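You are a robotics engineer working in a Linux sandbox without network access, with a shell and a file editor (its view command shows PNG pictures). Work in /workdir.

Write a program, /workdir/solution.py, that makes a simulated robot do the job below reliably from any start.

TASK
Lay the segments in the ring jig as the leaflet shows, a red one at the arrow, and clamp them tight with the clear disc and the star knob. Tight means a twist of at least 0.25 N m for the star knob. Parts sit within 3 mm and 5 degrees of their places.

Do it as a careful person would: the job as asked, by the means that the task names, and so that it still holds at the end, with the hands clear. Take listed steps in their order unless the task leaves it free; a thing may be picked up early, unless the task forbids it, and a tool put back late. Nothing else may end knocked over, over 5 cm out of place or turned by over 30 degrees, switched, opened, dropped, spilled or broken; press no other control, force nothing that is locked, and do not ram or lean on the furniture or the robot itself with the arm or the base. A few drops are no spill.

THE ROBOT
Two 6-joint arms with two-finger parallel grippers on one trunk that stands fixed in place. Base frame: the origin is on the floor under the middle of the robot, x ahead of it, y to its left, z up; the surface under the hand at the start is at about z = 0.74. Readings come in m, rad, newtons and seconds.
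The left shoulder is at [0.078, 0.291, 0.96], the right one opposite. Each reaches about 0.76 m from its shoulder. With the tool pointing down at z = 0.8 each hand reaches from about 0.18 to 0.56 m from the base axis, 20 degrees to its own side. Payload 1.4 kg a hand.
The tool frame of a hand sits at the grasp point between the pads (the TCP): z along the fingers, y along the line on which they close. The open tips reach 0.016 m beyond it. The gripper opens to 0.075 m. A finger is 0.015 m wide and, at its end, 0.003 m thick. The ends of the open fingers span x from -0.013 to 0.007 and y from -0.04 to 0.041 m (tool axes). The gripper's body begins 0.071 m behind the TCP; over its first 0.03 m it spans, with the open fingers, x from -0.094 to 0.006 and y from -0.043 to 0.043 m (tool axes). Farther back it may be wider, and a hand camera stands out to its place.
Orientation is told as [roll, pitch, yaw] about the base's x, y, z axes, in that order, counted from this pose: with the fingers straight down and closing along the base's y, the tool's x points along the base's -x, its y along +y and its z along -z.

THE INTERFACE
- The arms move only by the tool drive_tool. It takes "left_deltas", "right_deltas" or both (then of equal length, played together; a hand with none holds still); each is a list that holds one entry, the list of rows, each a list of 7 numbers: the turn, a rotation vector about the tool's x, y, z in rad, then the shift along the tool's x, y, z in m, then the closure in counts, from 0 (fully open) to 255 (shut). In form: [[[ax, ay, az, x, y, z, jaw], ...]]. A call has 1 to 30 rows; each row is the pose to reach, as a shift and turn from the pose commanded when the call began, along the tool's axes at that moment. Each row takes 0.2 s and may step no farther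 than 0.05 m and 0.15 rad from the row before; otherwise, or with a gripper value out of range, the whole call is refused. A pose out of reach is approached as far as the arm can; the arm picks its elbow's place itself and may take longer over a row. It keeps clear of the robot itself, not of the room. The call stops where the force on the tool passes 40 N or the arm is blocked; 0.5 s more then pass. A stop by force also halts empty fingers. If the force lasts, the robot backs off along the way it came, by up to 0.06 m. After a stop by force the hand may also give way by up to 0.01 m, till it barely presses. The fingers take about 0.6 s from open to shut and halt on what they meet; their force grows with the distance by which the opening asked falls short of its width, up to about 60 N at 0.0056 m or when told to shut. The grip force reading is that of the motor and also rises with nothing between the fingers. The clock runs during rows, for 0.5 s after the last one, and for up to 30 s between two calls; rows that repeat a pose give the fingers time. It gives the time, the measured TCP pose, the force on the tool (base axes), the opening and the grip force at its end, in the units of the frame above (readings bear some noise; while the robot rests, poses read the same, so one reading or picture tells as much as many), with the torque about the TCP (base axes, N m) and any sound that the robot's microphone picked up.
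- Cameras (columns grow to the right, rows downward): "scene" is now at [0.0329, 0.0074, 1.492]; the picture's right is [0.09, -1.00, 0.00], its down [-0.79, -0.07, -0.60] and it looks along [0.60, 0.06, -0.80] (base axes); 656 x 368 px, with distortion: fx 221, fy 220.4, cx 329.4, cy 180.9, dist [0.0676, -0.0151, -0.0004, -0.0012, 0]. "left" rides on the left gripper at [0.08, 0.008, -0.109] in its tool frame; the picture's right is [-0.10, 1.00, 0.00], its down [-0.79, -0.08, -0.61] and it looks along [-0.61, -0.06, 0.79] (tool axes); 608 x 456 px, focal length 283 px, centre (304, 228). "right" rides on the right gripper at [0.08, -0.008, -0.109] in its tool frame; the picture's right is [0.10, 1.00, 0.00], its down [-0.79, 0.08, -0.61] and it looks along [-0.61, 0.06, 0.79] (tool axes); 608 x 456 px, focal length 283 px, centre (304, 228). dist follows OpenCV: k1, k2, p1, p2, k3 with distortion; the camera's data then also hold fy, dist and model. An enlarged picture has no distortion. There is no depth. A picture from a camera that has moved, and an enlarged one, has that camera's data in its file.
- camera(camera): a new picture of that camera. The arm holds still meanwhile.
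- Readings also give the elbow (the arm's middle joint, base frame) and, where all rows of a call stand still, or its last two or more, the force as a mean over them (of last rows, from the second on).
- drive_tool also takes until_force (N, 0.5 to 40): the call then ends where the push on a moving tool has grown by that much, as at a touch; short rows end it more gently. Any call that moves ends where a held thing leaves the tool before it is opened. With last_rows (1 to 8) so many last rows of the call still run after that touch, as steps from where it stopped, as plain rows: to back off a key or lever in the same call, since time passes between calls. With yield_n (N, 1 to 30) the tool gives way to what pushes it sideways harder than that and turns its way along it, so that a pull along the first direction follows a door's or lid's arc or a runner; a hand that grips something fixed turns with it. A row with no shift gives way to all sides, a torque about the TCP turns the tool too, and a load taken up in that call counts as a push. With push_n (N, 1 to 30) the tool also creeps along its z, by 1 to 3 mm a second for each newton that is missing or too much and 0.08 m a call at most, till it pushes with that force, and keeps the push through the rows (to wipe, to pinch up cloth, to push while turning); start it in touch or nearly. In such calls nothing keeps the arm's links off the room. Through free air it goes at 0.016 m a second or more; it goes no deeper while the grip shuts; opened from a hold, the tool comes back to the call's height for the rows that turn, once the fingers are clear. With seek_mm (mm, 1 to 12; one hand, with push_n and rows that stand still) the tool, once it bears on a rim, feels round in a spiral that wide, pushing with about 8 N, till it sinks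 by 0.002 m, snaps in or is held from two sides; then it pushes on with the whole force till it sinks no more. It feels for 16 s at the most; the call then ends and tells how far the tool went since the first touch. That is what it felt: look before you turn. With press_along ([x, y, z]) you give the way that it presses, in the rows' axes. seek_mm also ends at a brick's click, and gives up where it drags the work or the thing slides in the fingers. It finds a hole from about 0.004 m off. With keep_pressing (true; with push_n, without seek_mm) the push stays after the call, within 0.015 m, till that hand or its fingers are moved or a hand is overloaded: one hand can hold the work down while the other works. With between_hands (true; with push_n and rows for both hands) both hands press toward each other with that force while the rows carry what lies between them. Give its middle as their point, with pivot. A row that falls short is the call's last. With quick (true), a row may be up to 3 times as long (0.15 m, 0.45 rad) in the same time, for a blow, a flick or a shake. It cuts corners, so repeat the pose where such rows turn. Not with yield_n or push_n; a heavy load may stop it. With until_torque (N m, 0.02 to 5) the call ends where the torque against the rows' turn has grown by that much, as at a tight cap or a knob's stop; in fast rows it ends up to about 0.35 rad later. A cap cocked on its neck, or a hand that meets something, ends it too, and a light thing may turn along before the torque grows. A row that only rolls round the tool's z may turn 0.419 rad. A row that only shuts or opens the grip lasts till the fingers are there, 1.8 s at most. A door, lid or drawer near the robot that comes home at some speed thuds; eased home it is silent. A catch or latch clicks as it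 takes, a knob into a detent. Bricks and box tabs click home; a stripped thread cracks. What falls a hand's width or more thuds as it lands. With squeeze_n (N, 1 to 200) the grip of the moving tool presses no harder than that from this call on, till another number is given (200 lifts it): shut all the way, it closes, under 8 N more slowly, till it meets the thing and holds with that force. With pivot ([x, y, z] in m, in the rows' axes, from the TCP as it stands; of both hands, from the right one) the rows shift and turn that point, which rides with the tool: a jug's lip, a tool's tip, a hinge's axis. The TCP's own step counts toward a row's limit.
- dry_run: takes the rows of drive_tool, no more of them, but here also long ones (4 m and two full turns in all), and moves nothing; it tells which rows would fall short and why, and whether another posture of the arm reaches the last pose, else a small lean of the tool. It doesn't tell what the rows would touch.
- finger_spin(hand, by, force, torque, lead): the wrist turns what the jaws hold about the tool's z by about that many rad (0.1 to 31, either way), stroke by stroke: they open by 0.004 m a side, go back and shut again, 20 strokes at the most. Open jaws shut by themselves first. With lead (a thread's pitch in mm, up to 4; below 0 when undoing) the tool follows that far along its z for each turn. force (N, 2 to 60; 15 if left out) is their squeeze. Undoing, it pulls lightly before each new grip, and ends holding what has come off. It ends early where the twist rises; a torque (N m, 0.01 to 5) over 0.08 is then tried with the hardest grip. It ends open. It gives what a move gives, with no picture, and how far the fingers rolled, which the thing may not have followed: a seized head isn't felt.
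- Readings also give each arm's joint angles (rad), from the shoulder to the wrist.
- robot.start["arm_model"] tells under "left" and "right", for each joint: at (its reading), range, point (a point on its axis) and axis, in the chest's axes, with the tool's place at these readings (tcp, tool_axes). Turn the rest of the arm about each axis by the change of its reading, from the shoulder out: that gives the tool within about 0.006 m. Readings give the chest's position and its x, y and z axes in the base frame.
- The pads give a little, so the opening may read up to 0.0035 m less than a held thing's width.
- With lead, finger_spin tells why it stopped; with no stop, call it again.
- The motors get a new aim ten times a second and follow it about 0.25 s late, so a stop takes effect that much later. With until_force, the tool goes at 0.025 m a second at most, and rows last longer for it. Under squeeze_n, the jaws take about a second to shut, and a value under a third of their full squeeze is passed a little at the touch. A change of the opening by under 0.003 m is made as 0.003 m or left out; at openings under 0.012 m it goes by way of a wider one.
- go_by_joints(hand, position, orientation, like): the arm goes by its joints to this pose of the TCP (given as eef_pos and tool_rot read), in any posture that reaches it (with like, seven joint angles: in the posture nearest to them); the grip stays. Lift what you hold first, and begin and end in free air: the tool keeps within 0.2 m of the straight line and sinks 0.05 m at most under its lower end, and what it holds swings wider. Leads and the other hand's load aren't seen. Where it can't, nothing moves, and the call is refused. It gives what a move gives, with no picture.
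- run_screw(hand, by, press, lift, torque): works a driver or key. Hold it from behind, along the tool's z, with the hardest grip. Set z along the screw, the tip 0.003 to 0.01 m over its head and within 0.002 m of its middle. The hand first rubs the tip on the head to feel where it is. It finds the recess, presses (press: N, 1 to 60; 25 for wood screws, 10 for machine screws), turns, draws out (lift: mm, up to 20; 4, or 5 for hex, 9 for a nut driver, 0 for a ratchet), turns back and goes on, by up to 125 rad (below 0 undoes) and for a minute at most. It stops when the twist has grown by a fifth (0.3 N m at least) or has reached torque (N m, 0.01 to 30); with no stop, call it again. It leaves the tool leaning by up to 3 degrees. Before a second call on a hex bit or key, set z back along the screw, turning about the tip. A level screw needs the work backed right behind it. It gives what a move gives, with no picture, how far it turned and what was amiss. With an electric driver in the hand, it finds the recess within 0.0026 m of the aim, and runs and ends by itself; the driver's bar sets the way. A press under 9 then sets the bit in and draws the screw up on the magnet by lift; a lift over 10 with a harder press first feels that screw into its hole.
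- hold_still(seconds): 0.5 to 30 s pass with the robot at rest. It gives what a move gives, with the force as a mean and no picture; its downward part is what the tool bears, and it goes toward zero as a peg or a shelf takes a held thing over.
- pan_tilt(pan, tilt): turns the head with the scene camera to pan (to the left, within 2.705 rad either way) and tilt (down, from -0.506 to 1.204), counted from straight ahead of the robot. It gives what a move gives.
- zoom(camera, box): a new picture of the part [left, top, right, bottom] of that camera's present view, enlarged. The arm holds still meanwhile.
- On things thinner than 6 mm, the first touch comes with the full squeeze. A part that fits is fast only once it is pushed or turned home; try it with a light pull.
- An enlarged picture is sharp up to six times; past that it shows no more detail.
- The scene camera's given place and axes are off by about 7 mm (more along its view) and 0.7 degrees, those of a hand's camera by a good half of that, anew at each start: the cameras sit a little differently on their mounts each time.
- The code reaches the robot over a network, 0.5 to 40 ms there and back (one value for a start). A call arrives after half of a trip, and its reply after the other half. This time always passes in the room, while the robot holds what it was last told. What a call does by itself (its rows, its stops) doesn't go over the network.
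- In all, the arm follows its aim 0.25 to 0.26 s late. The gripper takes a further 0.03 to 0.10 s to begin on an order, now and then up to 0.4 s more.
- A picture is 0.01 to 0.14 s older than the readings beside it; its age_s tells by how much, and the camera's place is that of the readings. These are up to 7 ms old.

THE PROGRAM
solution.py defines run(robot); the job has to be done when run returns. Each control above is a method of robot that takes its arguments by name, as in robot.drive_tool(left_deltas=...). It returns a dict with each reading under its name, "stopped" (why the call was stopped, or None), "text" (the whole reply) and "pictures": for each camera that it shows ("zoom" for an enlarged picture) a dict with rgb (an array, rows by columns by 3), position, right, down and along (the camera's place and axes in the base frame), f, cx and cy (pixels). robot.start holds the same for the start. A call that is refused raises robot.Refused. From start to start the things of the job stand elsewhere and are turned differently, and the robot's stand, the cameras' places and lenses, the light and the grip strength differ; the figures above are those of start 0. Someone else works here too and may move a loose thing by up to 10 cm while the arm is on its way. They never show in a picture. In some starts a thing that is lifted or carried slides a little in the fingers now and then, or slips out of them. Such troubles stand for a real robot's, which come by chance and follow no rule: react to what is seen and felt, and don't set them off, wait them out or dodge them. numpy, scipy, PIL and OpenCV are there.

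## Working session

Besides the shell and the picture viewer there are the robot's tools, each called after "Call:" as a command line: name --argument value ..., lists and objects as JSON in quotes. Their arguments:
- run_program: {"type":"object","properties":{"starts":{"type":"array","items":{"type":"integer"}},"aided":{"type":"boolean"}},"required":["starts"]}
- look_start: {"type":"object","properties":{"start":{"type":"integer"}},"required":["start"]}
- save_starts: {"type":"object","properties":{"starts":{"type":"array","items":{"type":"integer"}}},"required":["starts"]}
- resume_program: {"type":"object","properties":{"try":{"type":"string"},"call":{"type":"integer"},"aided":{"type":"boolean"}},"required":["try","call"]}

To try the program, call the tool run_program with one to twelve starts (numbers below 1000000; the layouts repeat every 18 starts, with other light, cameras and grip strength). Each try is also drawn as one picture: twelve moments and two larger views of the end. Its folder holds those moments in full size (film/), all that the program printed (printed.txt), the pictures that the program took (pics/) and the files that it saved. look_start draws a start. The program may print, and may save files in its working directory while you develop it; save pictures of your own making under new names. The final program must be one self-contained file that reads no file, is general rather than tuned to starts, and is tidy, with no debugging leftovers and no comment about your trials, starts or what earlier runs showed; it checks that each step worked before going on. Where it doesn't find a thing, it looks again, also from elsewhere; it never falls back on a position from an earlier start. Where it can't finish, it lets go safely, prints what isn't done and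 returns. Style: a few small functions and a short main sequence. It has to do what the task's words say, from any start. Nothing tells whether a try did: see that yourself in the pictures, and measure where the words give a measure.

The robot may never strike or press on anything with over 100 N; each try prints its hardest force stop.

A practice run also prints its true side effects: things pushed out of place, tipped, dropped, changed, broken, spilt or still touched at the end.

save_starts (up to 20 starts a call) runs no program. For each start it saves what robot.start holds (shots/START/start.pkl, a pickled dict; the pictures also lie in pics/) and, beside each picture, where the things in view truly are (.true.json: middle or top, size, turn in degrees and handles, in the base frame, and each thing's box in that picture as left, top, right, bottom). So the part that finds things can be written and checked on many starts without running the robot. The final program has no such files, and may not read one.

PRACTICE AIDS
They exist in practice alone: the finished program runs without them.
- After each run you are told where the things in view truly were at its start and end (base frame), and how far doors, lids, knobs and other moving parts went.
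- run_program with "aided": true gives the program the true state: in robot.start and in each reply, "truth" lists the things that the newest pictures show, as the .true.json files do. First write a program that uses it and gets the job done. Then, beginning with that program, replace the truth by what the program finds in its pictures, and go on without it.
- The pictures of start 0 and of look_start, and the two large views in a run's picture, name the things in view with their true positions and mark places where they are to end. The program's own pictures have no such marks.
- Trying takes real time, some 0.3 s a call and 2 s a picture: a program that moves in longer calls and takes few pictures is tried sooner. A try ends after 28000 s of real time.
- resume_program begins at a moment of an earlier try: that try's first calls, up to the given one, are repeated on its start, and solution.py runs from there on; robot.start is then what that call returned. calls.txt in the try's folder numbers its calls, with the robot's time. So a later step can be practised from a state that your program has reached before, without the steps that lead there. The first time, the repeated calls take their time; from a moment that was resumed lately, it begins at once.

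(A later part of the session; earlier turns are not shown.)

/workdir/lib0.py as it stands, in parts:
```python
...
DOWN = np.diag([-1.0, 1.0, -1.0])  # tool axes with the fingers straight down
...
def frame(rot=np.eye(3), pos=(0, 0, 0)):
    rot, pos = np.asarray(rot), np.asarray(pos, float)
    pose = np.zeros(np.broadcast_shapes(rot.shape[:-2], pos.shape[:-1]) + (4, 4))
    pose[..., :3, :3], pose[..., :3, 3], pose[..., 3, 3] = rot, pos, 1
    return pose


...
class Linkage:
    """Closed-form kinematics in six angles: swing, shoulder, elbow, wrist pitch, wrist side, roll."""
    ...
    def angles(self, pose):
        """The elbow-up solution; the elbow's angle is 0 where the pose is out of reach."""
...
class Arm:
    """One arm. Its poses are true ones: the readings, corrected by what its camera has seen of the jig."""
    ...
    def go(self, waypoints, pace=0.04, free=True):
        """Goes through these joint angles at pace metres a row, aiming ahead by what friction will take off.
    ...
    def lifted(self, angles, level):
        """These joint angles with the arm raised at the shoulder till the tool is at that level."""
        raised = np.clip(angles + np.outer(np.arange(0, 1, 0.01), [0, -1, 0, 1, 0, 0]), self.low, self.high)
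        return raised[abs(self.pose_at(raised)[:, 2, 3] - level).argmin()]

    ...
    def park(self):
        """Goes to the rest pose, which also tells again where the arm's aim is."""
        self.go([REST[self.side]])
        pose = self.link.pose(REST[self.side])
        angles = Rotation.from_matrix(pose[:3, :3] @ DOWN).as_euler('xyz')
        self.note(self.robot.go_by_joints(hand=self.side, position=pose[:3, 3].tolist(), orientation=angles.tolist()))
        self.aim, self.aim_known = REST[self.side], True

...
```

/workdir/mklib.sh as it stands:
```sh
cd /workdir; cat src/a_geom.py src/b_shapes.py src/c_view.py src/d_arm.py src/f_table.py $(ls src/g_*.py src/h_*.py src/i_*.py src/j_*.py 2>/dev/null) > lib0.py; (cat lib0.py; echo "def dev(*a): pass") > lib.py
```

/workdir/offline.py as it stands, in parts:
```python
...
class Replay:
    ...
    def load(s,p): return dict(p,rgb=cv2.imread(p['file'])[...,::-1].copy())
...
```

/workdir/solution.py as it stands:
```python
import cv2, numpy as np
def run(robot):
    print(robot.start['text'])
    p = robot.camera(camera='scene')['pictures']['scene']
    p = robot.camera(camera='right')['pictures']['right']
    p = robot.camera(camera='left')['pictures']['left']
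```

View /workdir/v/m.png

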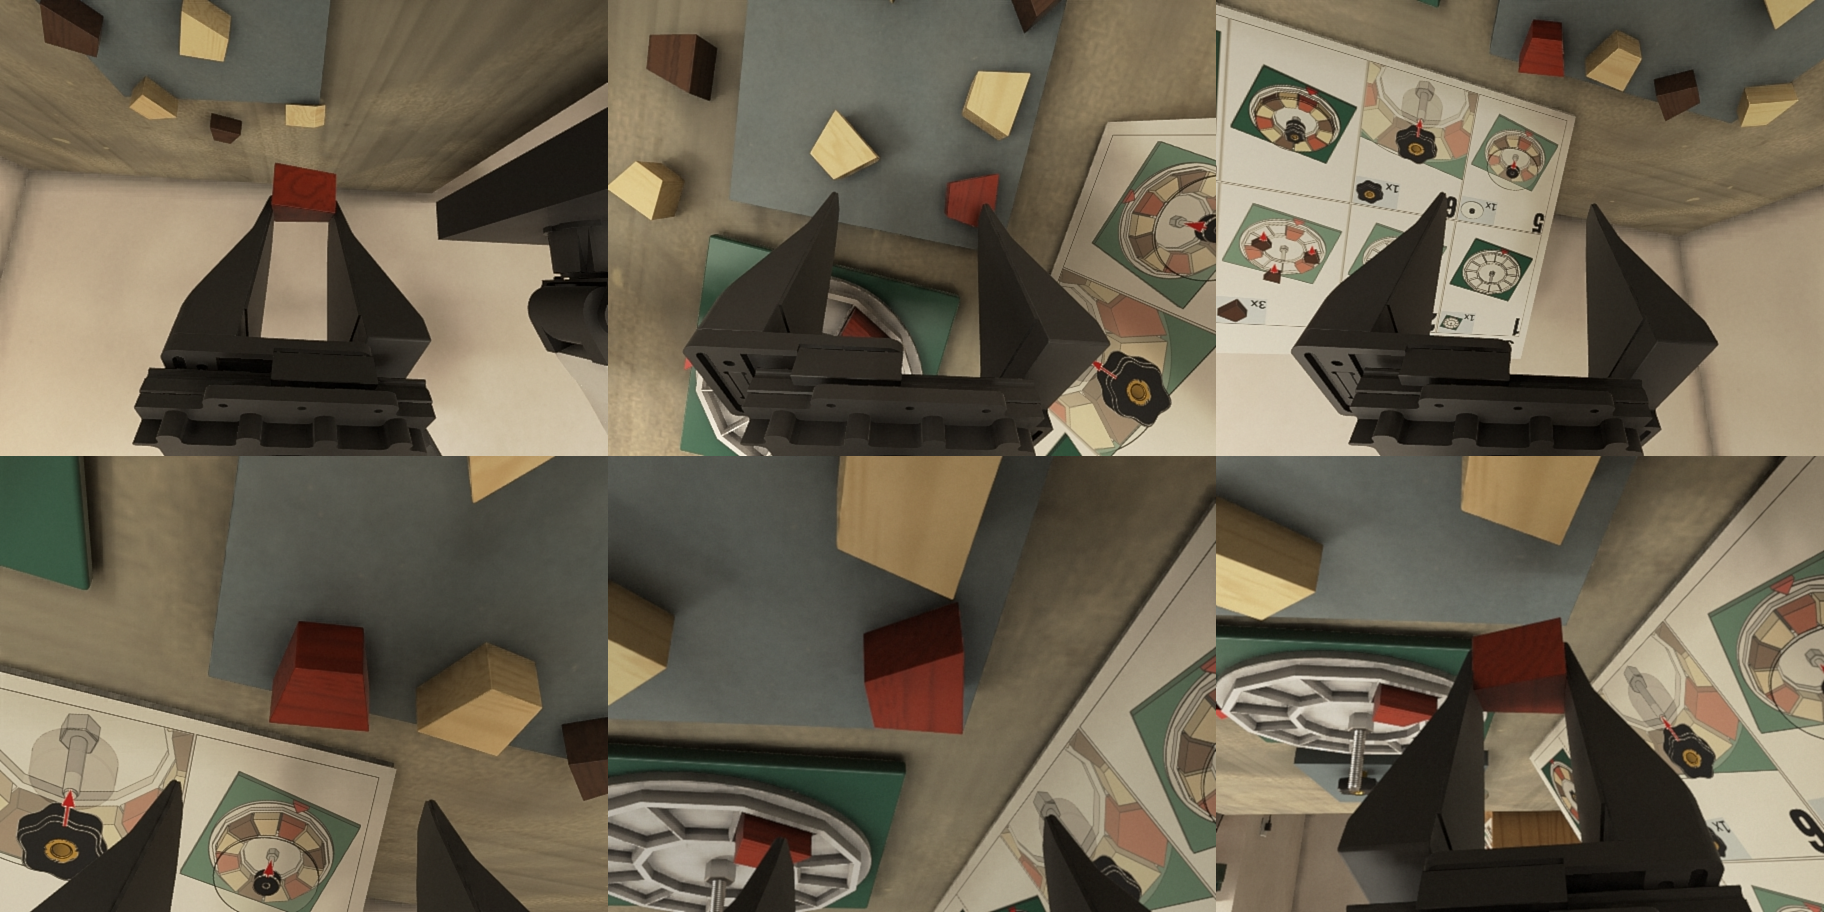

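Call:
resume_program --try "034_start110" --call 146

```text
start 110: the program ran to its end; ended at 188 s after 3 calls; force stops 0; side effects: sr padauk4 is still touched; picture: runs/038_start110/film.png
truly, at the start (base frame, m): ring jig middle [0.48, -0.14, 0.775], turned -90.0 degrees; red wood segment middle [0.497, 0.105, 0.768], turned 80.0 degrees; pale wood segment middle [0.393, 0.261, 0.763], turned -49.0 degrees; dark wood segment middle [0.565, 0.17, 0.768], turned -125.0 degrees; pale wood segment middle [0.334, -0.015, 0.75], turned 156.0 degrees; red wood segment middle [0.422, 0.155, 0.768], turned -90.0 degrees; pale wood segment middle [0.557, 0.099, 0.768], turned -93.0 degrees; dark wood segment middle [0.494, 0.327, 0.75], turned -20.0 degrees; pale wood segment middle [0.471, 0.045, 0.768], turned -34.0 degrees; red wood segment middle [0.56, 0.035, 0.768], turned -80.0 degrees; pale wood segment middle [0.473, 0.165, 0.768], turned -111.0 degrees; dark wood segment middle [0.346, 0.075, 0.75], turned 90.0 degrees; pale wood segment middle [0.549, 0.251, 0.768], turned 119.0 degrees; press disc middle [0.532, -0.472, 0.769], turned 91.0 degrees; star knob middle [0.45, -0.325, 0.769], turned -91.0 degrees; segment board middle [0.489, 0.127, 0.749], turned -87.0 degrees
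truly, at the end (base frame, m): ring jig middle [0.48, -0.14, 0.775], turned -90.0 degrees; pale wood segment middle [0.393, 0.261, 0.763], turned -49.0 degrees; dark wood segment middle [0.565, 0.17, 0.768], turned -125.0 degrees; pale wood segment middle [0.334, -0.015, 0.75], turned 156.0 degrees; red wood segment middle [0.421, 0.154, 0.798], turned -90.0 degrees; pale wood segment middle [0.557, 0.099, 0.768], turned -93.0 degrees; dark wood segment middle [0.494, 0.327, 0.75], turned -20.0 degrees; pale wood segment middle [0.471, 0.045, 0.768], turned -34.0 degrees; pale wood segment middle [0.473, 0.165, 0.768], turned -111.0 degrees; dark wood segment middle [0.346, 0.075, 0.75], turned 90.0 degrees; pale wood segment middle [0.549, 0.251, 0.768], turned 119.0 degrees; press disc middle [0.532, -0.472, 0.769], turned 91.0 degrees; star knob middle [0.45, -0.325, 0.769], turned -91.0 degrees; segment board middle [0.489, 0.127, 0.749], turned -87.0 degrees; segment ring leaflet middle [0.739, -0.098, 0.873], turned -91.0 degrees
t: 188.2
left_eef_pos: [0.274, 0.2993, 1.0842]
left_tool_rot: [-0.007, -0.538, 0.0]
left_ft_force: [0.0, 0.6, 0.0]
left_wrist_torque: [-0.02, 0.01, 0.03]
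left_grip_width: 0.0477
left_gripper_force: 0.0
left_joint angles: [-0.003, -0.452, 0.0, 1.787, 1.271, 1.562, -0.003]
left_elbow: [-0.035, 0.3001, 1.198]
right_eef_pos: [0.4084, 0.1855, 0.8469]
right_tool_rot: [-0.154, -0.831, 1.639]
right_ft_force: [-0.5, -0.2, -1.1]
right_wrist_torque: [0.01, 0.01, -0.01]
right_grip_width: 0.029
right_gripper_force: 51.3
right_joint angles: [0.873, 0.88, 0.0, 1.271, 0.232, 1.164, -0.534]
right_elbow: [0.2039, -0.1289, 1.128]
right joints allow a turn about the tool's z of: [2.618, -1.396]
chest position: [0.0, 0.0, 0.96]
chest axes: [[1.0, 0.0, 0.0], [0.0, 1.0, 0.0], [0.0, 0.0, 1.0]]
head pan, tilt: [-0.148, 0.998]
stops so far: 1
stopped in row 6 (right hand): the arm was blocked; the commanded pose is now the measured one
```

Call:
resume_program --try "034_start110" --call 152

```text
start 110: the program ran to its end; ended at 204 s after 3 calls; force stops 0; side effects: none; picture: runs/039_start110/film.png
truly, at the start (base frame, m): ring jig middle [0.48, -0.14, 0.775], turned -90.0 degrees; red wood segment middle [0.497, 0.105, 0.768], turned 80.0 degrees; pale wood segment middle [0.393, 0.261, 0.763], turned -49.0 degrees; dark wood segment middle [0.565, 0.17, 0.768], turned -125.0 degrees; pale wood segment middle [0.334, -0.015, 0.75], turned 156.0 degrees; red wood segment middle [0.422, 0.155, 0.768], turned -90.0 degrees; pale wood segment middle [0.557, 0.099, 0.768], turned -93.0 degrees; dark wood segment middle [0.494, 0.327, 0.75], turned -20.0 degrees; pale wood segment middle [0.471, 0.045, 0.768], turned -34.0 degrees; red wood segment middle [0.56, 0.035, 0.768], turned -80.0 degrees; pale wood segment middle [0.473, 0.165, 0.768], turned -111.0 degrees; dark wood segment middle [0.346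, 0.075, 0.75], turned 90.0 degrees; pale wood segment middle [0.549, 0.251, 0.768], turned 119.0 degrees; press disc middle [0.532, -0.472, 0.769], turned 91.0 degrees; star knob middle [0.45, -0.325, 0.769], turned -91.0 degrees; segment board middle [0.489, 0.127, 0.749], turned -87.0 degrees
truly, at the end (base frame, m): ring jig middle [0.48, -0.14, 0.775], turned -90.0 degrees; red wood segment middle [0.512, -0.086, 0.766], turned -30.0 degrees; pale wood segment middle [0.393, 0.261, 0.763], turned -49.0 degrees; dark wood segment middle [0.565, 0.17, 0.768], turned -125.0 degrees; pale wood segment middle [0.334, -0.015, 0.75], turned 156.0 degrees; pale wood segment middle [0.557, 0.099, 0.768], turned -93.0 degrees; dark wood segment middle [0.494, 0.327, 0.75], turned -20.0 degrees; pale wood segment middle [0.471, 0.045, 0.768], turned -34.0 degrees; red wood segment middle [0.561, 0.035, 0.768], turned -80.0 degrees; pale wood segment middle [0.473, 0.165, 0.768], turned -111.0 degrees; dark wood segment middle [0.346, 0.075, 0.75], turned 90.0 degrees; pale wood segment middle [0.549, 0.251, 0.768], turned 119.0 degrees; press disc middle [0.532, -0.472, 0.769], turned 91.0 degrees; star knob middle [0.45, -0.325, 0.769], turned -91.0 degrees; segment board middle [0.489, 0.127, 0.749], turned -87.0 degrees; segment ring leaflet middle [0.739, -0.098, 0.873], turned -91.0 degrees
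t: 204.2
left_eef_pos: [0.274, 0.2994, 1.0841]
left_tool_rot: [-0.005, -0.536, 0.0]
left_ft_force: [0.0, 0.7, 0.0]
left_wrist_torque: [-0.02, 0.01, 0.03]
left_grip_width: 0.0477
left_gripper_force: 0.0
left_joint angles: [-0.003, -0.452, 0.0, 1.787, 1.271, 1.562, -0.003]
left_elbow: [-0.035, 0.3001, 1.198]
right_eef_pos: [0.5642, 0.0557, 0.9051]
right_tool_rot: [0.29, 0.53, -1.285]
right_ft_force: [-1.5, -0.5, -1.1]
right_wrist_torque: [0.02, -0.02, 0.0]
right_grip_width: 0.075
right_gripper_force: 0.1
right_joint angles: [0.435, 1.164, 0.0, 0.55, 1.023, 1.117, 1.892]
right_elbow: [0.2979, -0.1889, 1.064]
right joints allow a turn about the tool's z of: [0.0, 0.0]
chest position: [0.0, 0.0, 0.96]
chest axes: [[1.0, 0.0, 0.0], [0.0, 1.0, 0.0], [0.0, 0.0, 1.0]]
head pan, tilt: [-0.148, 0.998]
heard: thud
stops so far: 2
stopped in row 26 (right hand): the arm was blocked; the commanded pose is now the measured one
```

```bash
cd /workdir && cat > probe.py <<'E'
import cv2, numpy as np
def show(tag, r):
    print(tag, 't', r['t'], r['right_eef_pos'], r['right_tool_rot'], r['right_joint angles'], r['right_ft_force'], r.get('stopped'), [k for k in r if 'reach' in k])
def run(robot):
    r = robot.start
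    m = r['arm_model']['right'] if 'arm_model' in r else None
    print(m and (m['at'], m['range']))
    show('start', r)
    show('hold', robot.hold_still(seconds=1))
    for i in range(2):
        show('zero', robot.drive_tool(right_deltas=[[[0,0,0,0,0,0,0]]]))
    show('zero3', robot.drive_tool(right_deltas=[[[0,0,0,0,0,0,0]]*3]))
    for i in range(4):
        show('back', robot.drive_tool(right_deltas=[[[0,0,0,0,0,-0.005,0]]]))
    for i in range(6):
        show('in', robot.drive_tool(right_deltas=[[[0,0,0,0,-0.01,-0.003,0]]]))
E
cp probe.py solution.py
```

```text
(no output)
```

Call:
resume_program --try "034_start110" --call 152

```text
start 110: the program ran to its end; ended at 216 s after 14 calls; force stops 0; side effects: none; picture: runs/040_start110/film.png
truly, at the start (base frame, m): ring jig middle [0.48, -0.14, 0.775], turned -90.0 degrees; red wood segment middle [0.497, 0.105, 0.768], turned 80.0 degrees; pale wood segment middle [0.393, 0.261, 0.763], turned -49.0 degrees; dark wood segment middle [0.565, 0.17, 0.768], turned -125.0 degrees; pale wood segment middle [0.334, -0.015, 0.75], turned 156.0 degrees; red wood segment middle [0.422, 0.155, 0.768], turned -90.0 degrees; pale wood segment middle [0.557, 0.099, 0.768], turned -93.0 degrees; dark wood segment middle [0.494, 0.327, 0.75], turned -20.0 degrees; pale wood segment middle [0.471, 0.045, 0.768], turned -34.0 degrees; red wood segment middle [0.56, 0.035, 0.768], turned -80.0 degrees; pale wood segment middle [0.473, 0.165, 0.768], turned -111.0 degrees; dark wood segment middle [0.346, 0.075, 0.75], turned 90.0 degrees; pale wood segment middle [0.549, 0.251, 0.768], turned 119.0 degrees; press disc middle [0.532, -0.472, 0.769], turned 91.0 degrees; star knob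 middle [0.45, -0.325, 0.769], turned -91.0 degrees; segment board middle [0.489, 0.127, 0.749], turned -87.0 degrees
truly, at the end (base frame, m): ring jig middle [0.48, -0.14, 0.775], turned -90.0 degrees; red wood segment middle [0.512, -0.086, 0.766], turned -30.0 degrees; pale wood segment middle [0.393, 0.261, 0.763], turned -49.0 degrees; dark wood segment middle [0.565, 0.17, 0.768], turned -125.0 degrees; pale wood segment middle [0.334, -0.015, 0.75], turned 156.0 degrees; pale wood segment middle [0.557, 0.099, 0.768], turned -93.0 degrees; dark wood segment middle [0.494, 0.327, 0.75], turned -20.0 degrees; pale wood segment middle [0.471, 0.045, 0.768], turned -34.0 degrees; red wood segment middle [0.566, 0.038, 0.768], turned -76.0 degrees; pale wood segment middle [0.473, 0.165, 0.768], turned -111.0 degrees; dark wood segment middle [0.346, 0.075, 0.75], turned 90.0 degrees; pale wood segment middle [0.549, 0.251, 0.768], turned 119.0 degrees; segment board middle [0.489, 0.127, 0.749], turned -87.0 degrees; segment ring leaflet middle [0.739, -0.098, 0.873], turned -91.0 degrees; press board middle [0.488, -0.421, 0.753], turned -91.0 degrees
([0.55414, 0.28833, 0.0, 1.51687, 1.31511, 1.55806, 0.56776], [[-2.58309, 3.01942], [-1.53589, 2.05949], [0.0, 0.0], [0.03491, 3.05433], [-1.53589, 1.53589], [0.03491, 3.10669], [-2.05949, 2.05949]])
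start t 204.2 [0.5642, 0.0557, 0.9051] [0.29, 0.53, -1.285] [0.435, 1.164, 0.0, 0.55, 1.023, 1.117, 1.892] [-1.5, -0.5, -1.1] stopped in row 26 (right hand): the arm was blocked; the commanded pose is now the measured one []
hold t 205.8 [0.5523, 0.05, 0.8704] [0.205, 0.518, -1.327] [0.435, 1.161, 0.0, 0.672, 0.979, 1.117, 1.892] [-18.4, -6.9, -4.2] None []
zero t 206.8 [0.5465, 0.0464, 0.8417] [0.152, 0.511, -1.354] [0.433, 1.189, 0.0, 0.716, 0.953, 1.115, 1.894] [-2.0, -1.6, 0.2] stopped in row 1 (right hand): the arm was blocked; the commanded pose is now the measured one []
zero t 207.5 [0.5401, 0.0446, 0.8298] [0.099, 0.501, -1.379] [0.435, 1.22, 0.0, 0.691, 0.995, 1.115, 1.894] [5.9, 2.4, -1.2] None []
zero3 t 208.6 [0.5424, 0.0458, 0.8348] [0.118, 0.504, -1.37] [0.435, 1.208, 0.0, 0.698, 0.981, 1.115, 1.894] [4.5, 1.4, -0.7] None []
back t 209.3 [0.5429, 0.0447, 0.8486] [0.136, 0.508, -1.363] [0.433, 1.173, 0.0, 0.716, 0.983, 1.115, 1.894] [4.5, 0.9, 0.0] None []
back t 210.1 [0.5428, 0.0438, 0.8489] [0.136, 0.508, -1.361] [0.431, 1.169, 0.0, 0.723, 0.981, 1.115, 1.892] [1.1, 0.3, -0.1] None []
back t 210.8 [0.5446, 0.0417, 0.8557] [0.148, 0.509, -1.356] [0.426, 1.157, 0.0, 0.719, 0.988, 1.115, 1.885] [3.5, 1.9, -0.6] None []
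back t 211.5 [0.5429, 0.0394, 0.8576] [0.143, 0.508, -1.358] [0.424, 1.145, 0.0, 0.737, 0.99, 1.115, 1.881] [-2.0, -0.5, 0.5] None []
in t 212.3 [0.5315, 0.0348, 0.8601] [0.128, 0.504, -1.367] [0.424, 1.073, 0.0, 0.86, 0.949, 1.115, 1.883] [4.9, 2.4, 0.1] None []
in t 213.0 [0.5248, 0.0329, 0.8659] [0.148, 0.508, -1.356] [0.428, 1.005, 0.0, 0.972, 0.887, 1.115, 1.885] [3.9, 1.4, 0.1] None []
in t 213.7 [0.5153, 0.0298, 0.8648] [0.148, 0.508, -1.355] [0.429, 0.956, 0.0, 1.072, 0.836, 1.115, 1.887] [2.9, 1.0, 0.5] None []
in t 214.5 [0.5035, 0.0251, 0.8643] [0.14, 0.506, -1.358] [0.429, 0.901, 0.0, 1.173, 0.798, 1.117, 1.888] [3.0, 0.7, 0.2] None []
in t 215.2 [0.4949, 0.0221, 0.8665] [0.14, 0.506, -1.358] [0.431, 0.859, 0.0, 1.243, 0.77, 1.117, 1.888] [3.3, 0.3, 0.0] None []
in t 215.9 [0.4849, 0.0194, 0.8702] [0.143, 0.508, -1.355] [0.435, 0.81, 0.0, 1.318, 0.74, 1.117, 1.89] [3.0, 1.8, -1.2] None []
```

```bash
cd /workdir && sh mklib.sh && grep -v "# DEV$" lib0.py > solution.py && cat >> solution.py <<'E'


def run(robot):
    r = robot.start
    link = Linkage(r['arm_model']['right'], r['chest position'])
    def ang(r):
        rot = Rotation.from_euler('xyz', r['right_tool_rot']).as_matrix() @ DOWN
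        return link.angles(frame(rot, r['right_eef_pos']))
    np.set_printoptions(precision=3, suppress=True, linewidth=200)
    print(ang(r))
    for a in ([0.43, 0.8, 0.4, 1.2, -0.44, 1.89], [0.43, 0.5, 1.0, 1.2, 0, 0], [0.43, 0.8, 0.4, 1.2, -0.44, 1.89], [0.0, 0.3, 1.3, 1.2, 0, 0],
              [0.0, 0.9, 0.3, 1.2, 0, 0], [0.0, 0.7, 0.6, 1.2, 0, 0], [0.87, 0.7, 1.0, 0.4, -0.4, -0.5], [-1.0, -0.45, 1.55, 1.5, 0, 0], [-0.3, 0.7, 0.6, 1.2, 0, 0]):
        pose = link.pose(np.array(a))
        try:
            r = robot.go_by_joints(hand='right', position=pose[:3, 3].tolist(), orientation=Rotation.from_matrix(pose[:3, :3] @ DOWN).as_euler('xyz').tolist())
        except robot.Refused as e:
            print('refused', a, e); continue
        print(np.array(a), 'miss', ang(r) - a, np.array(r['right_eef_pos']) - pose[:3, 3], r.get('stopped'))
        r = robot.hold_still(seconds=1)
        print('   hold', ang(r) - a, np.array(r['right_eef_pos']) - pose[:3, 3], r['right_ft_force'])
        r = robot.drive_tool(right_deltas=[[[0,0,0,0,0,0,0]]])
        print('   zero', ang(r) - a, np.array(r['right_eef_pos']) - pose[:3, 3], r.get('stopped'))
E
```

```text
(no output)
```

Call:
resume_program --try "034_start110" --call 152

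```text
start 110: the program ran to its end; ended at 237 s after 27 calls; force stops 0; side effects: none; picture: runs/041_start110/film.png
truly, at the start (base frame, m): ring jig middle [0.48, -0.14, 0.775], turned -90.0 degrees; red wood segment middle [0.497, 0.105, 0.768], turned 80.0 degrees; pale wood segment middle [0.393, 0.261, 0.763], turned -49.0 degrees; dark wood segment middle [0.565, 0.17, 0.768], turned -125.0 degrees; pale wood segment middle [0.334, -0.015, 0.75], turned 156.0 degrees; red wood segment middle [0.422, 0.155, 0.768], turned -90.0 degrees; pale wood segment middle [0.557, 0.099, 0.768], turned -93.0 degrees; dark wood segment middle [0.494, 0.327, 0.75], turned -20.0 degrees; pale wood segment middle [0.471, 0.045, 0.768], turned -34.0 degrees; red wood segment middle [0.56, 0.035, 0.768], turned -80.0 degrees; pale wood segment middle [0.473, 0.165, 0.768], turned -111.0 degrees; dark wood segment middle [0.346, 0.075, 0.75], turned 90.0 degrees; pale wood segment middle [0.549, 0.251, 0.768], turned 119.0 degrees; press disc middle [0.532, -0.472, 0.769], turned 91.0 degrees; star knob middle [0.45, -0.325, 0.769], turned -91.0 degrees; segment board middle [0.489, 0.127, 0.749], turned -87.0 degrees
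truly, at the end (base frame, m): ring jig middle [0.48, -0.14, 0.775], turned -90.0 degrees; red wood segment middle [0.512, -0.086, 0.766], turned -30.0 degrees; pale wood segment middle [0.393, 0.261, 0.763], turned -49.0 degrees; dark wood segment middle [0.565, 0.17, 0.768], turned -125.0 degrees; pale wood segment middle [0.334, -0.015, 0.75], turned 156.0 degrees; pale wood segment middle [0.557, 0.099, 0.768], turned -93.0 degrees; dark wood segment middle [0.494, 0.327, 0.75], turned -20.0 degrees; pale wood segment middle [0.471, 0.045, 0.768], turned -34.0 degrees; red wood segment middle [0.561, 0.035, 0.768], turned -80.0 degrees; pale wood segment middle [0.473, 0.165, 0.768], turned -111.0 degrees; dark wood segment middle [0.346, 0.075, 0.75], turned 90.0 degrees; pale wood segment middle [0.549, 0.251, 0.768], turned 119.0 degrees; press disc middle [0.532, -0.472, 0.769], turned 91.0 degrees; star knob middle [0.45, -0.325, 0.769], turned -91.0 degrees; press board middle [0.488, -0.421, 0.753], turned -91.0 degrees; segment ring leaflet middle [0.739, -0.098, 0.873], turned -91.0 degrees
e
   hold [ 0.002  0.029 -0.003  0.016  0.005 -0.001] [ 0.001  0.001 -0.018] [3.5, 1.7, 1.4]
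   zero [ 0.002  0.029 -0.004  0.017  0.005 -0.001] [ 0.001  0.001 -0.018] None
[0.43 0.5  1.   1.2  0.   0.  ] miss [ 0.003  0.022 -0.008  0.021 -0.014  0.005] [-0.004  0.002 -0.008] None
   hold [ 0.004  0.028 -0.017  0.017 -0.011  0.006] [-0.002  0.003 -0.008] [3.7, 1.9, 0.8]
   zero [ 0.004  0.027 -0.008  0.016 -0.012  0.005] [-0.003  0.003 -0.01 ] None
[ 0.43  0.8   0.4   1.2  -0.44  1.89] miss [-0.001 -0.016  0.    -0.018  0.009 -0.011] [ 0.002 -0.001  0.011] None
   hold [-0.    -0.01   0.036 -0.002  0.012 -0.007] [-0.002 -0.002 -0.009] [-3.4, -1.3, -2.4]
   zero [-0.    -0.011  0.025 -0.004  0.011 -0.006] [-0.001 -0.002 -0.004] None
[0.  0.3 1.3 1.2 0.  0. ] miss [ 0.002  0.026 -0.012  0.019 -0.011  0.002] [-0.002  0.003 -0.007] None
   hold [ 0.002  0.028 -0.016  0.016 -0.012  0.001] [ 0.     0.003 -0.006] [2.9, 0.2, 1.5]
   zero [ 0.002  0.028 -0.017  0.016 -0.012  0.001] [ 0.     0.003 -0.006] None
[0.  0.9 0.3 1.2 0.  0. ] miss [-0.    -0.031  0.021 -0.032 -0.004  0.001] [0.002 0.    0.014] None
   hold [ 0.001 -0.047  0.047 -0.048 -0.005  0.   ] [0.002 0.001 0.016] [-5.1, 0.1, -0.7]
   zero [ 0.001 -0.012  0.076 -0.01  -0.006  0.001] [-0.008  0.002 -0.02 ] stopped in row 1 (right hand): the arm was blocked; the commanded pose is now the measured one
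[0.  0.7 0.6 1.2 0.  0. ] miss [-0.     0.027 -0.012  0.023 -0.007 -0.   ] [-0.002  0.001 -0.012] None
   hold [ 0.     0.035 -0.018  0.023 -0.007  0.   ] [-0.001  0.001 -0.014] [3.8, 0.7, 1.1]
   zero [ 0.     0.034 -0.017  0.022 -0.007  0.   ] [-0.001  0.001 -0.014] None
[ 0.87  0.7   1.    0.4  -0.4  -0.5 ] miss [ 0.01   0.045 -0.019  0.015  0.007  0.012] [-0.004  0.004 -0.022] None
   hold [-0.     0.04  -0.016  0.01   0.006  0.012] [ 0.002  0.001 -0.019] [1.5, 2.9, -0.3]
   zero [ 0.     0.04  -0.014  0.01   0.006  0.013] [ 0.001  0.001 -0.02 ] None
[-1.   -0.45  1.55  1.5   0.    0.  ] miss [-0.008  0.019 -0.024  0.02  -0.029 -0.025] [0.002 0.001 0.002] None
   hold [-0.005  0.004 -0.015  0.018 -0.014 -0.015] [-0.001  0.002  0.002] [0.3, -0.3, 1.8]
   zero [-0.005  0.004 -0.015  0.018 -0.014 -0.015] [-0.001  0.002  0.002] None
[-0.3  0.7  0.6  1.2  0.   0. ] miss [ 0.021 -0.027  0.023 -0.036  0.02   0.036] [0.006 0.009 0.01 ] None
   hold [ 0.006 -0.024  0.024 -0.016  0.019  0.018] [-0.001  0.001  0.006] [-4.4, 1.2, -1.9]
   zero [ 0.006 -0.024  0.023 -0.016  0.018  0.017] [-0.001  0.001  0.006] None
```

```bash
cd /workdir && grep -l "blocked" runs/*/printed.txt runs/*/dev.txt 2>/dev/null | xargs grep -c blocked; ls runs/*/dev.pkl | wc -l; cat dev_tail.txt | head -120
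```

```text
runs/034_start110/printed.txt:5
runs/036_start110/printed.txt:1
runs/038_start110/printed.txt:1
runs/039_start110/printed.txt:1
runs/040_start110/printed.txt:2
runs/041_start110/printed.txt:1
62


# ---- dev harness
import pickle, traceback, base64, zlib
STEPS = 60
KEEP = True
STATE = None
_dev = {'n': 0}
class Logged:
    def __init__(s, robot):
        s._r = robot; s.start = robot.start; s.Refused = robot.Refused; s.calls = 0; s.last = robot.start; s.truth = None; s.t = 0
    def __getattr__(s, name):
        f = getattr(s._r, name)
        def g(**k):
            if name == 'drive_tool' and _dev.get('slip') is not None:
                key = [x for x in k if 'deltas' in x][0]; rows = k[key][0]
                if rows[0][6] < 255: _dev['slip'] = None
                elif len(rows) > _dev['slip']:
                    n = _dev['slip']; _dev['slip'] = None
                    f(**{key: [rows[:n] + [r[:6] + [_dev['jaw']] for r in rows[n:n + 2]]]}); s.calls += 2
                    r = f(**{key: [[[0] * 6 + [_dev['jaw']]] * 2]})
                    print(f"[{s.calls} {s.t:.0f}s] FORCED row {n}/{len(rows)} at {np.round(r[key[:-7] + '_eef_pos'], 3)}", file=_dev['file'], flush=True)
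                    _dev['arm'].opening = OPEN * (1 - _dev['jaw'] / 255)
                    return dict(r, stopped='the held thing left the tool')
                else: _dev['slip'] -= len(rows)
            s.calls += 1; r = f(**k); s.last = r; s.t = r.get('t', s.t)
            if r.get('truth'): s.truth = r['truth']
            if r.get('stopped') or 'sound' in str(list(r)): print(f"[{s.calls} {s.t:.0f}s] REPLY {name} {r.get('stopped')} {[(k, r[k]) for k in r if 'sound' in k]}", file=_dev['file'], flush=True)
            return r
        return g
def dev_state(arms, table):
    plain = lambda o: {k: (v.kind, v.pose) if isinstance(v, Part) else [(p.kind, p.pose) for p in v] if k == 'loose' else vars(v) if k == 'link' else dict(v, rgb=v['rgb'].shape) if k == 'picture' else v
                       for k, v in vars(o).items() if k not in ('robot', 'reply', 'fixed', 'open_table')}
    _dev['states'][_dev['robot'].calls] = pickle.loads(pickle.dumps([plain(o) for o in (*arms, table)]))
    print(f"[{_dev['robot'].calls} {_dev['robot'].t:.0f}s] state", file=_dev['file'], flush=True)
    _dev['slip'] = None
    if len(_dev["states"]) > STEPS: raise KeyError('STEPS')
def dev_resume(robot, arms):
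    if STATE is None:
        return arms, None
    states = pickle.loads(zlib.decompress(base64.b64decode(STATE)))
    robot.calls, state = states[min(states, key=lambda t: abs(t - robot.start['t']))]
    out = []
    for cls, d in zip((Arm, Arm, Table), state):
        o = cls.__new__(cls); o.__dict__.update(d); o.robot = robot; o.picture = dict(d['picture'], rgb=np.zeros(d['picture']['rgb'], np.uint8))
        for k in ('held', 'topmost'):
            if d.get(k): setattr(o, k, Part(*d[k]))
        if cls is Arm: o.link = Linkage.__new__(Linkage); o.link.__dict__.update(d['link'])
        else: o.loose = [Part(*p) for p in d['loose']]; o.tight = d.get('tight', False)
        out.append(o)
    return out[:2], out[2]
def dev(tag, arm, text, view=None, *marks):
    r = _dev['robot']; name = ''
    if view is not None:
        _dev['n'] += 1; name = f"d{_dev['n']:03d}_{tag}.jpg"
        im = cv2.resize(view.rgb[..., ::-1], None, fx=1.5, fy=1.5, interpolation=cv2.INTER_CUBIC)
        for shape, poses in marks:
            for p in np.reshape(poses, (-1, 4, 4)):
                seen = find_edges(view, shape, p[None], 2.5)[4]
                for u in view.pixels(apply(p, shape.points))[seen[0] > 0]:
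                    cv2.circle(im, tuple((((u + .5) * 1.5 - .5) * 8).astype(int).tolist()), 10, (0, 255, 0), -1, cv2.LINE_AA, 3)
        cv2.putText(im, f'{name} {text}', (3, 16), 0, .55, (255, 0, 255), 1)
        cv2.imwrite(name, im, [cv2.IMWRITE_JPEG_QUALITY, 85])
        if KEEP: _dev['views'].append(dict(name=name, rgb=cv2.imencode('.png', view.rgb)[1], f=view.f, middle=view.middle, pose=view.pose, hidden=np.packbits(view.hidden), marks=[m[1] for m in marks], tool=arm.pose if arm else None, width=arm.width if arm else None, mount=arm.mount if arm else None, truth=r.truth))
    print(f"[{r.calls} {r.t:.0f}s] {tag} {arm.side[0] if arm else ''} {text} {name}", file=_dev['file'], flush=True)
FORCE = None
_take = take
def take(*a):
    arm = _dev['arm'] = _take(*a); kind = arm.held.kind
    if FORCE:
        n = _dev.setdefault('taken', collections.Counter()); n[kind] += 1
        rng = np.random.default_rng(int(abs(arm.pose[0, 3]) * 1e9) + _dev['robot'].calls)
        if rng.random() < (FORCE[0] if kind not in SEATED else FORCE[1] * (n[kind] <= FORCE[2])):
            _dev['slip'] = int(rng.integers(0, 34)); _dev['jaw'] = 40 if kind in SEATED else 80
    return arm
_run = run
def run(robot):
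    if STATE is not None:
        Arm.__init__ = lambda *a: None
    np.set_printoptions(suppress=True, linewidth=200)
    _dev.update(robot=Logged(robot), file=open('dev.txt', 'w'), views=[], states={})
    try:
        _run(_dev['robot'])
    except Exception:
        print(traceback.format_exc()[-900:])
    pickle.dump({'LOG': LOG, 'views': _dev['views'], 'states': _dev['states']}, open('dev.pkl', 'wb'))
```

```bash
cd /workdir && cat > t60.py <<'E'
import pickle, glob, numpy as np
np.set_printoptions(precision=3, suppress=True, linewidth=220)
rows=[]
for f in sorted(glob.glob('runs/0[23]*/dev.pkl')):
    try: d=pickle.load(open(f,'rb'))
    except Exception as e: continue
    st=d.get('states')
    if not st or len(st)<5: continue
    last=st[max(st)]
    out=f[5:20]
    for k,side in enumerate(('left','right')):
        L=[l for l in d['LOG'] if l[1]==side]
        if not L: continue
        tr=np.array([l[7]-l[6] for l in L])
        el=np.array([l[6][2] for l in L])
        lag=last[k]['lag']
        out+=f' | {side[0]} n{len(L):3d} span {(lag[1]-lag[0])[1:4]/2} minelbow {el.min():.2f} maxtrail {abs(tr).max(0)[1:4]}'
    print(out)
E
python3 t60.py
```

```text
020_start7/dev. | l n120 span [0.016 0.01  0.01 ] minelbow 0.39 maxtrail [0.05  0.06  0.073] | r n 69 span [0.01  0.013 0.009] minelbow 0.45 maxtrail [0.05  0.072 0.081]
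025_start19/dev | l n 23 span [0.013 0.01  0.017] minelbow 0.50 maxtrail [0.033 0.026 0.027] | r n204 span [0.012 0.009 0.007] minelbow 0.45 maxtrail [0.069 0.048 0.075]
025_start21/dev | l n 37 span [0.015 0.01  0.009] minelbow 0.50 maxtrail [0.026 0.033 0.029] | r n 99 span [0.016 0.007 0.007] minelbow 0.45 maxtrail [0.034 0.025 0.036]
025_start24/dev | l n 37 span [0.013 0.009 0.009] minelbow 0.44 maxtrail [0.026 0.018 0.018] | r n126 span [0.014 0.009 0.013] minelbow 0.45 maxtrail [0.031 0.026 0.037]
025_start29/dev | l n287 span [0.015 0.009 0.008] minelbow 0.23 maxtrail [0.031 0.037 0.033] | r n 41 span [0.014 0.009 0.008] minelbow 0.45 maxtrail [0.033 0.024 0.029]
026_start21/dev | l n 34 span [0.016 0.007 0.011] minelbow 0.58 maxtrail [0.026 0.035 0.03 ] | r n145 span [0.015 0.01  0.011] minelbow 0.57 maxtrail [0.029 0.025 0.041]
026_start28/dev | l n 91 span [0.018 0.008 0.01 ] minelbow 0.39 maxtrail [0.032 0.032 0.026] | r n 76 span [0.016 0.012 0.01 ] minelbow 0.46 maxtrail [0.031 0.025 0.025]
026_start29/dev | l n117 span [0.012 0.01  0.01 ] minelbow 0.33 maxtrail [0.033 0.027 0.036] | r n 68 span [0.011 0.003 0.011] minelbow 0.42 maxtrail [0.033 0.032 0.024]
026_start32/dev | l n 26 span [0.014 0.009 0.012] minelbow 0.54 maxtrail [0.024 0.017 0.02 ] | r n134 span [0.012 0.006 0.012] minelbow 0.41 maxtrail [0.037 0.038 0.03 ]
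027_start37/dev | l n 22 span [0.015 0.008 0.014] minelbow 0.52 maxtrail [0.029 0.014 0.03 ] | r n167 span [0.012 0.013 0.012] minelbow 0.37 maxtrail [0.029 0.031 0.027]
027_start38/dev | l n 60 span [0.014 0.011 0.01 ] minelbow 0.40 maxtrail [0.034 0.026 0.021] | r n121 span [0.014 0.011 0.009] minelbow 0.38 maxtrail [0.04  0.039 0.033]
027_start40/dev | l n 33 span [0.011 0.011 0.015] minelbow 0.11 maxtrail [0.129 0.086 0.037] | r n194 span [0.015 0.007 0.008] minelbow 0.50 maxtrail [0.039 0.032 0.032]
027_start41/dev | l n 88 span [0.014 0.002 0.007] minelbow 0.38 maxtrail [0.027 0.029 0.034] | r n 82 span [0.015 0.011 0.008] minelbow 0.35 maxtrail [0.035 0.028 0.031]
027_start42/dev | l n 41 span [0.012 0.01  0.009] minelbow 0.48 maxtrail [0.025 0.025 0.024] | r n134 span [0.015 0.011 0.01 ] minelbow 0.39 maxtrail [0.034 0.035 0.038]
027_start44/dev | l n 91 span [0.014 0.013 0.01 ] minelbow 0.29 maxtrail [0.032 0.055 0.038] | r n110 span [0.013 0.011 0.007] minelbow 0.41 maxtrail [0.036 0.031 0.024]
027_start45/dev | l n130 span [0.012 0.011 0.012] minelbow 0.47 maxtrail [0.03  0.04  0.041] | r n 77 span [0.015 0.01  0.006] minelbow 0.43 maxtrail [0.03  0.044 0.031]
027_start48/dev | l n 29 span [0.015 0.007 0.01 ] minelbow 0.55 maxtrail [0.03  0.032 0.03 ] | r n188 span [0.017 0.011 0.012] minelbow 0.28 maxtrail [0.039 0.045 0.044]
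027_start49/dev | l n 30 span [0.014 0.008 0.007] minelbow 0.39 maxtrail [0.025 0.022 0.02 ] | r n157 span [0.015 0.011 0.012] minelbow 0.50 maxtrail [0.035 0.026 0.041]
027_start51/dev | l n 65 span [0.014 0.011 0.011] minelbow 0.43 maxtrail [0.031 0.027 0.033] | r n101 span [0.022 0.013 0.009] minelbow 0.44 maxtrail [0.035 0.026 0.037]
027_start52/dev | l n 78 span [0.017 0.005 0.001] minelbow 0.41 maxtrail [0.032 0.026 0.02 ] | r n136 span [0.014 0.008 0.01 ] minelbow 0.40 maxtrail [0.032 0.032 0.039]
027_start53/dev | l n 77 span [0.017 0.01  0.011] minelbow 0.43 maxtrail [0.029 0.033 0.031] | r n105 span [0.013 0.009 0.008] minelbow 0.54 maxtrail [0.033 0.021 0.02 ]
028_start54/dev | l n 55 span [0.011 0.008 0.002] minelbow 0.47 maxtrail [0.03  0.022 0.02 ] | r n109 span [0.007 0.009 0.008] minelbow 0.44 maxtrail [0.035 0.027 0.025]
028_start55/dev | l n 23 span [0.011 0.011 0.017] minelbow 0.52 maxtrail [0.029 0.027 0.025] | r n172 span [0.01  0.009 0.011] minelbow 0.32 maxtrail [0.037 0.028 0.03 ]
028_start56/dev | l n 84 span [0.014 0.008 0.006] minelbow 0.30 maxtrail [0.029 0.045 0.046] | r n158 span [0.013 0.01  0.008] minelbow 0.39 maxtrail [0.032 0.026 0.035]
028_start57/dev | l n 50 span [0.01  0.013 0.012] minelbow 0.49 maxtrail [0.032 0.029 0.026] | r n136 span [0.009 0.009 0.01 ] minelbow 0.54 maxtrail [0.032 0.021 0.039]
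028_start60/dev | l n  3 span [0.008 0.01  0.01 ] minelbow 1.73 maxtrail [0.018 0.009 0.01 ] | r n  9 span [0.016 0.004 0.01 ] minelbow 0.38 maxtrail [0.027 0.022 0.021]
028_start61/dev | l n 84 span [0.005 0.006 0.009] minelbow 0.44 maxtrail [0.034 0.029 0.04 ] | r n 78 span [0.011 0.007 0.009] minelbow 0.48 maxtrail [0.039 0.024 0.018]
028_start64/dev | l n 91 span [0.011 0.01  0.009] minelbow 0.37 maxtrail [0.033 0.03  0.033] | r n 68 span [0.019 0.013 0.01 ] minelbow 0.41 maxtrail [0.036 0.032 0.034]
028_start65/dev | l n102 span [0.01  0.012 0.011] minelbow 0.37 maxtrail [0.035 0.04  0.041] | r n 64 span [0.012 0.01  0.01 ] minelbow 0.47 maxtrail [0.081 0.037 0.075]
028_start66/dev | l n 33 span [0.01  0.006 0.008] minelbow 0.51 maxtrail [0.033 0.017 0.022] | r n141 span [0.011 0.01  0.012] minelbow 0.36 maxtrail [0.038 0.032 0.027]
028_start68/dev | l n  3 span [0.013 0.011 0.013] minelbow 1.83 maxtrail [0.012 0.015 0.015] | r n 18 span [0.012 0.007 0.009] minelbow 0.43 maxtrail [0.03  0.021 0.024]
028_start69/dev | l n 60 span [0.014 0.012 0.007] minelbow 0.51 maxtrail [0.028 0.042 0.029] | r n145 span [0.005 0.013 0.009] minelbow 0.41 maxtrail [0.034 0.027 0.026]
028_start71/dev | l n 85 span [0.009 0.011 0.011] minelbow 0.37 maxtrail [0.03  0.041 0.031] | r n110 span [0.01  0.004 0.009] minelbow 0.50 maxtrail [0.038 0.031 0.029]
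030_start61/dev | l n  5 span [0.01  0.008 0.012] minelbow 1.46 maxtrail [0.022 0.011 0.017] | r n 16 span [0.01  0.011 0.012] minelbow 0.79 maxtrail [0.022 0.019 0.015]
031_start66/dev
032_start65/dev | l n  8 span [0.014 0.008 0.011] minelbow 0.54 maxtrail [0.03  0.013 0.02 ] | r n 14 span [0.014 0.014 0.007] minelbow 0.52 maxtrail [0.024 0.038 0.028]
033_start72/dev | l n 60 span [0.013 0.007 0.008] minelbow 0.46 maxtrail [0.033 0.025 0.022] | r n125 span [0.017 0.012 0.011] minelbow 0.43 maxtrail [0.044 0.025 0.032]
033_start73/dev | l n 26 span [0.012 0.009 0.011] minelbow 0.51 maxtrail [0.025 0.013 0.023] | r n223 span [0.013 0.01  0.011] minelbow 0.35 maxtrail [0.034 0.026 0.033]
033_start75/dev | l n 52 span [0.012 0.008 0.014] minelbow 0.51 maxtrail [0.025 0.031 0.029] | r n164 span [0.01  0.007 0.013] minelbow 0.59 maxtrail [0.042 0.032 0.063]
033_start77/dev | l n 95 span [0.015 0.007 0.012] minelbow 0.50 maxtrail [0.035 0.026 0.025] | r n 95 span [0.019 0.014 0.01 ] minelbow 0.46 maxtrail [0.03  0.028 0.022]
033_start78/dev | l n 38 span [0.013 0.012 0.011] minelbow 0.47 maxtrail [0.027 0.02  0.02 ] | r n123 span [0.016 0.01  0.011] minelbow 0.50 maxtrail [0.032 0.033 0.039]
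033_start80/dev | l n 74 span [0.012 0.007 0.015] minelbow 0.30 maxtrail [0.04  0.053 0.036] | r n165 span [0.012 0.01  0.011] minelbow 0.43 maxtrail [0.037 0.028 0.046]
033_start82/dev | l n 77 span [0.015 0.009 0.013] minelbow 0.37 maxtrail [0.033 0.026 0.029] | r n118 span [0.012 0.007 0.011] minelbow 0.36 maxtrail [0.03  0.031 0.024]
033_start83/dev | l n127 span [0.01  0.009 0.008] minelbow 0.36 maxtrail [0.033 0.044 0.033] | r n 80 span [0.012 0.005 0.011] minelbow 0.43 maxtrail [0.031 0.045 0.028]
033_start84/dev | l n 29 span [0.016 0.009 0.009] minelbow 0.53 maxtrail [0.028 0.021 0.027] | r n146 span [0.015 0.008 0.014] minelbow 0.30 maxtrail [0.036 0.057 0.051]
033_start86/dev | l n 22 span [0.012 0.005 0.012] minelbow 0.51 maxtrail [0.027 0.026 0.023] | r n164 span [0.013 0.009 0.01 ] minelbow 0.47 maxtrail [0.037 0.03  0.031]
033_start87/dev | l n 61 span [0.011 0.009 0.014] minelbow 0.51 maxtrail [0.027 0.019 0.026] | r n120 span [0.013 0.009 0.014] minelbow 0.42 maxtrail [0.036 0.033 0.034]
033_start89/dev | l n 92 span [0.019 0.016 0.006] minelbow 0.39 maxtrail [0.036 0.028 0.028] | r n 30 span [0.013 0.005 0.007] minelbow 0.81 maxtrail [0.03  0.025 0.035]
```

```bash
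cd /workdir && sh mklib.sh && grep -v "# DEV$" lib0.py > solution.py && cat >> solution.py <<'E'


def run(robot):
    np.set_printoptions(precision=3, suppress=True, linewidth=200)
    out = ''
    for side in ('left', 'right'):
        arm = Arm(robot, side)
        arm.go([arm.lifted(arm.angles, 1.0)])
        arm.park()
        arm.lag[:] = 0
        a = np.array([-0.2 if side == 'left' else 0.0, 0.1, 1.0, 1.3, 0, 0])
        d = np.array([0.05, 0.15, -0.15, 0.15, 0.15, 0.15])
        miss = []
        for g in (a - d, a, a + d, a):
            arm.go([g], free=False)
            miss.append(arm.aim - arm.motors)
        out += f'{side} {abs(miss[1] - miss[3]) / 2} '
        arm.park()
    print('FRIC', out)
E
cp solution.py fric_probe.py
```

```text
(no output)
```

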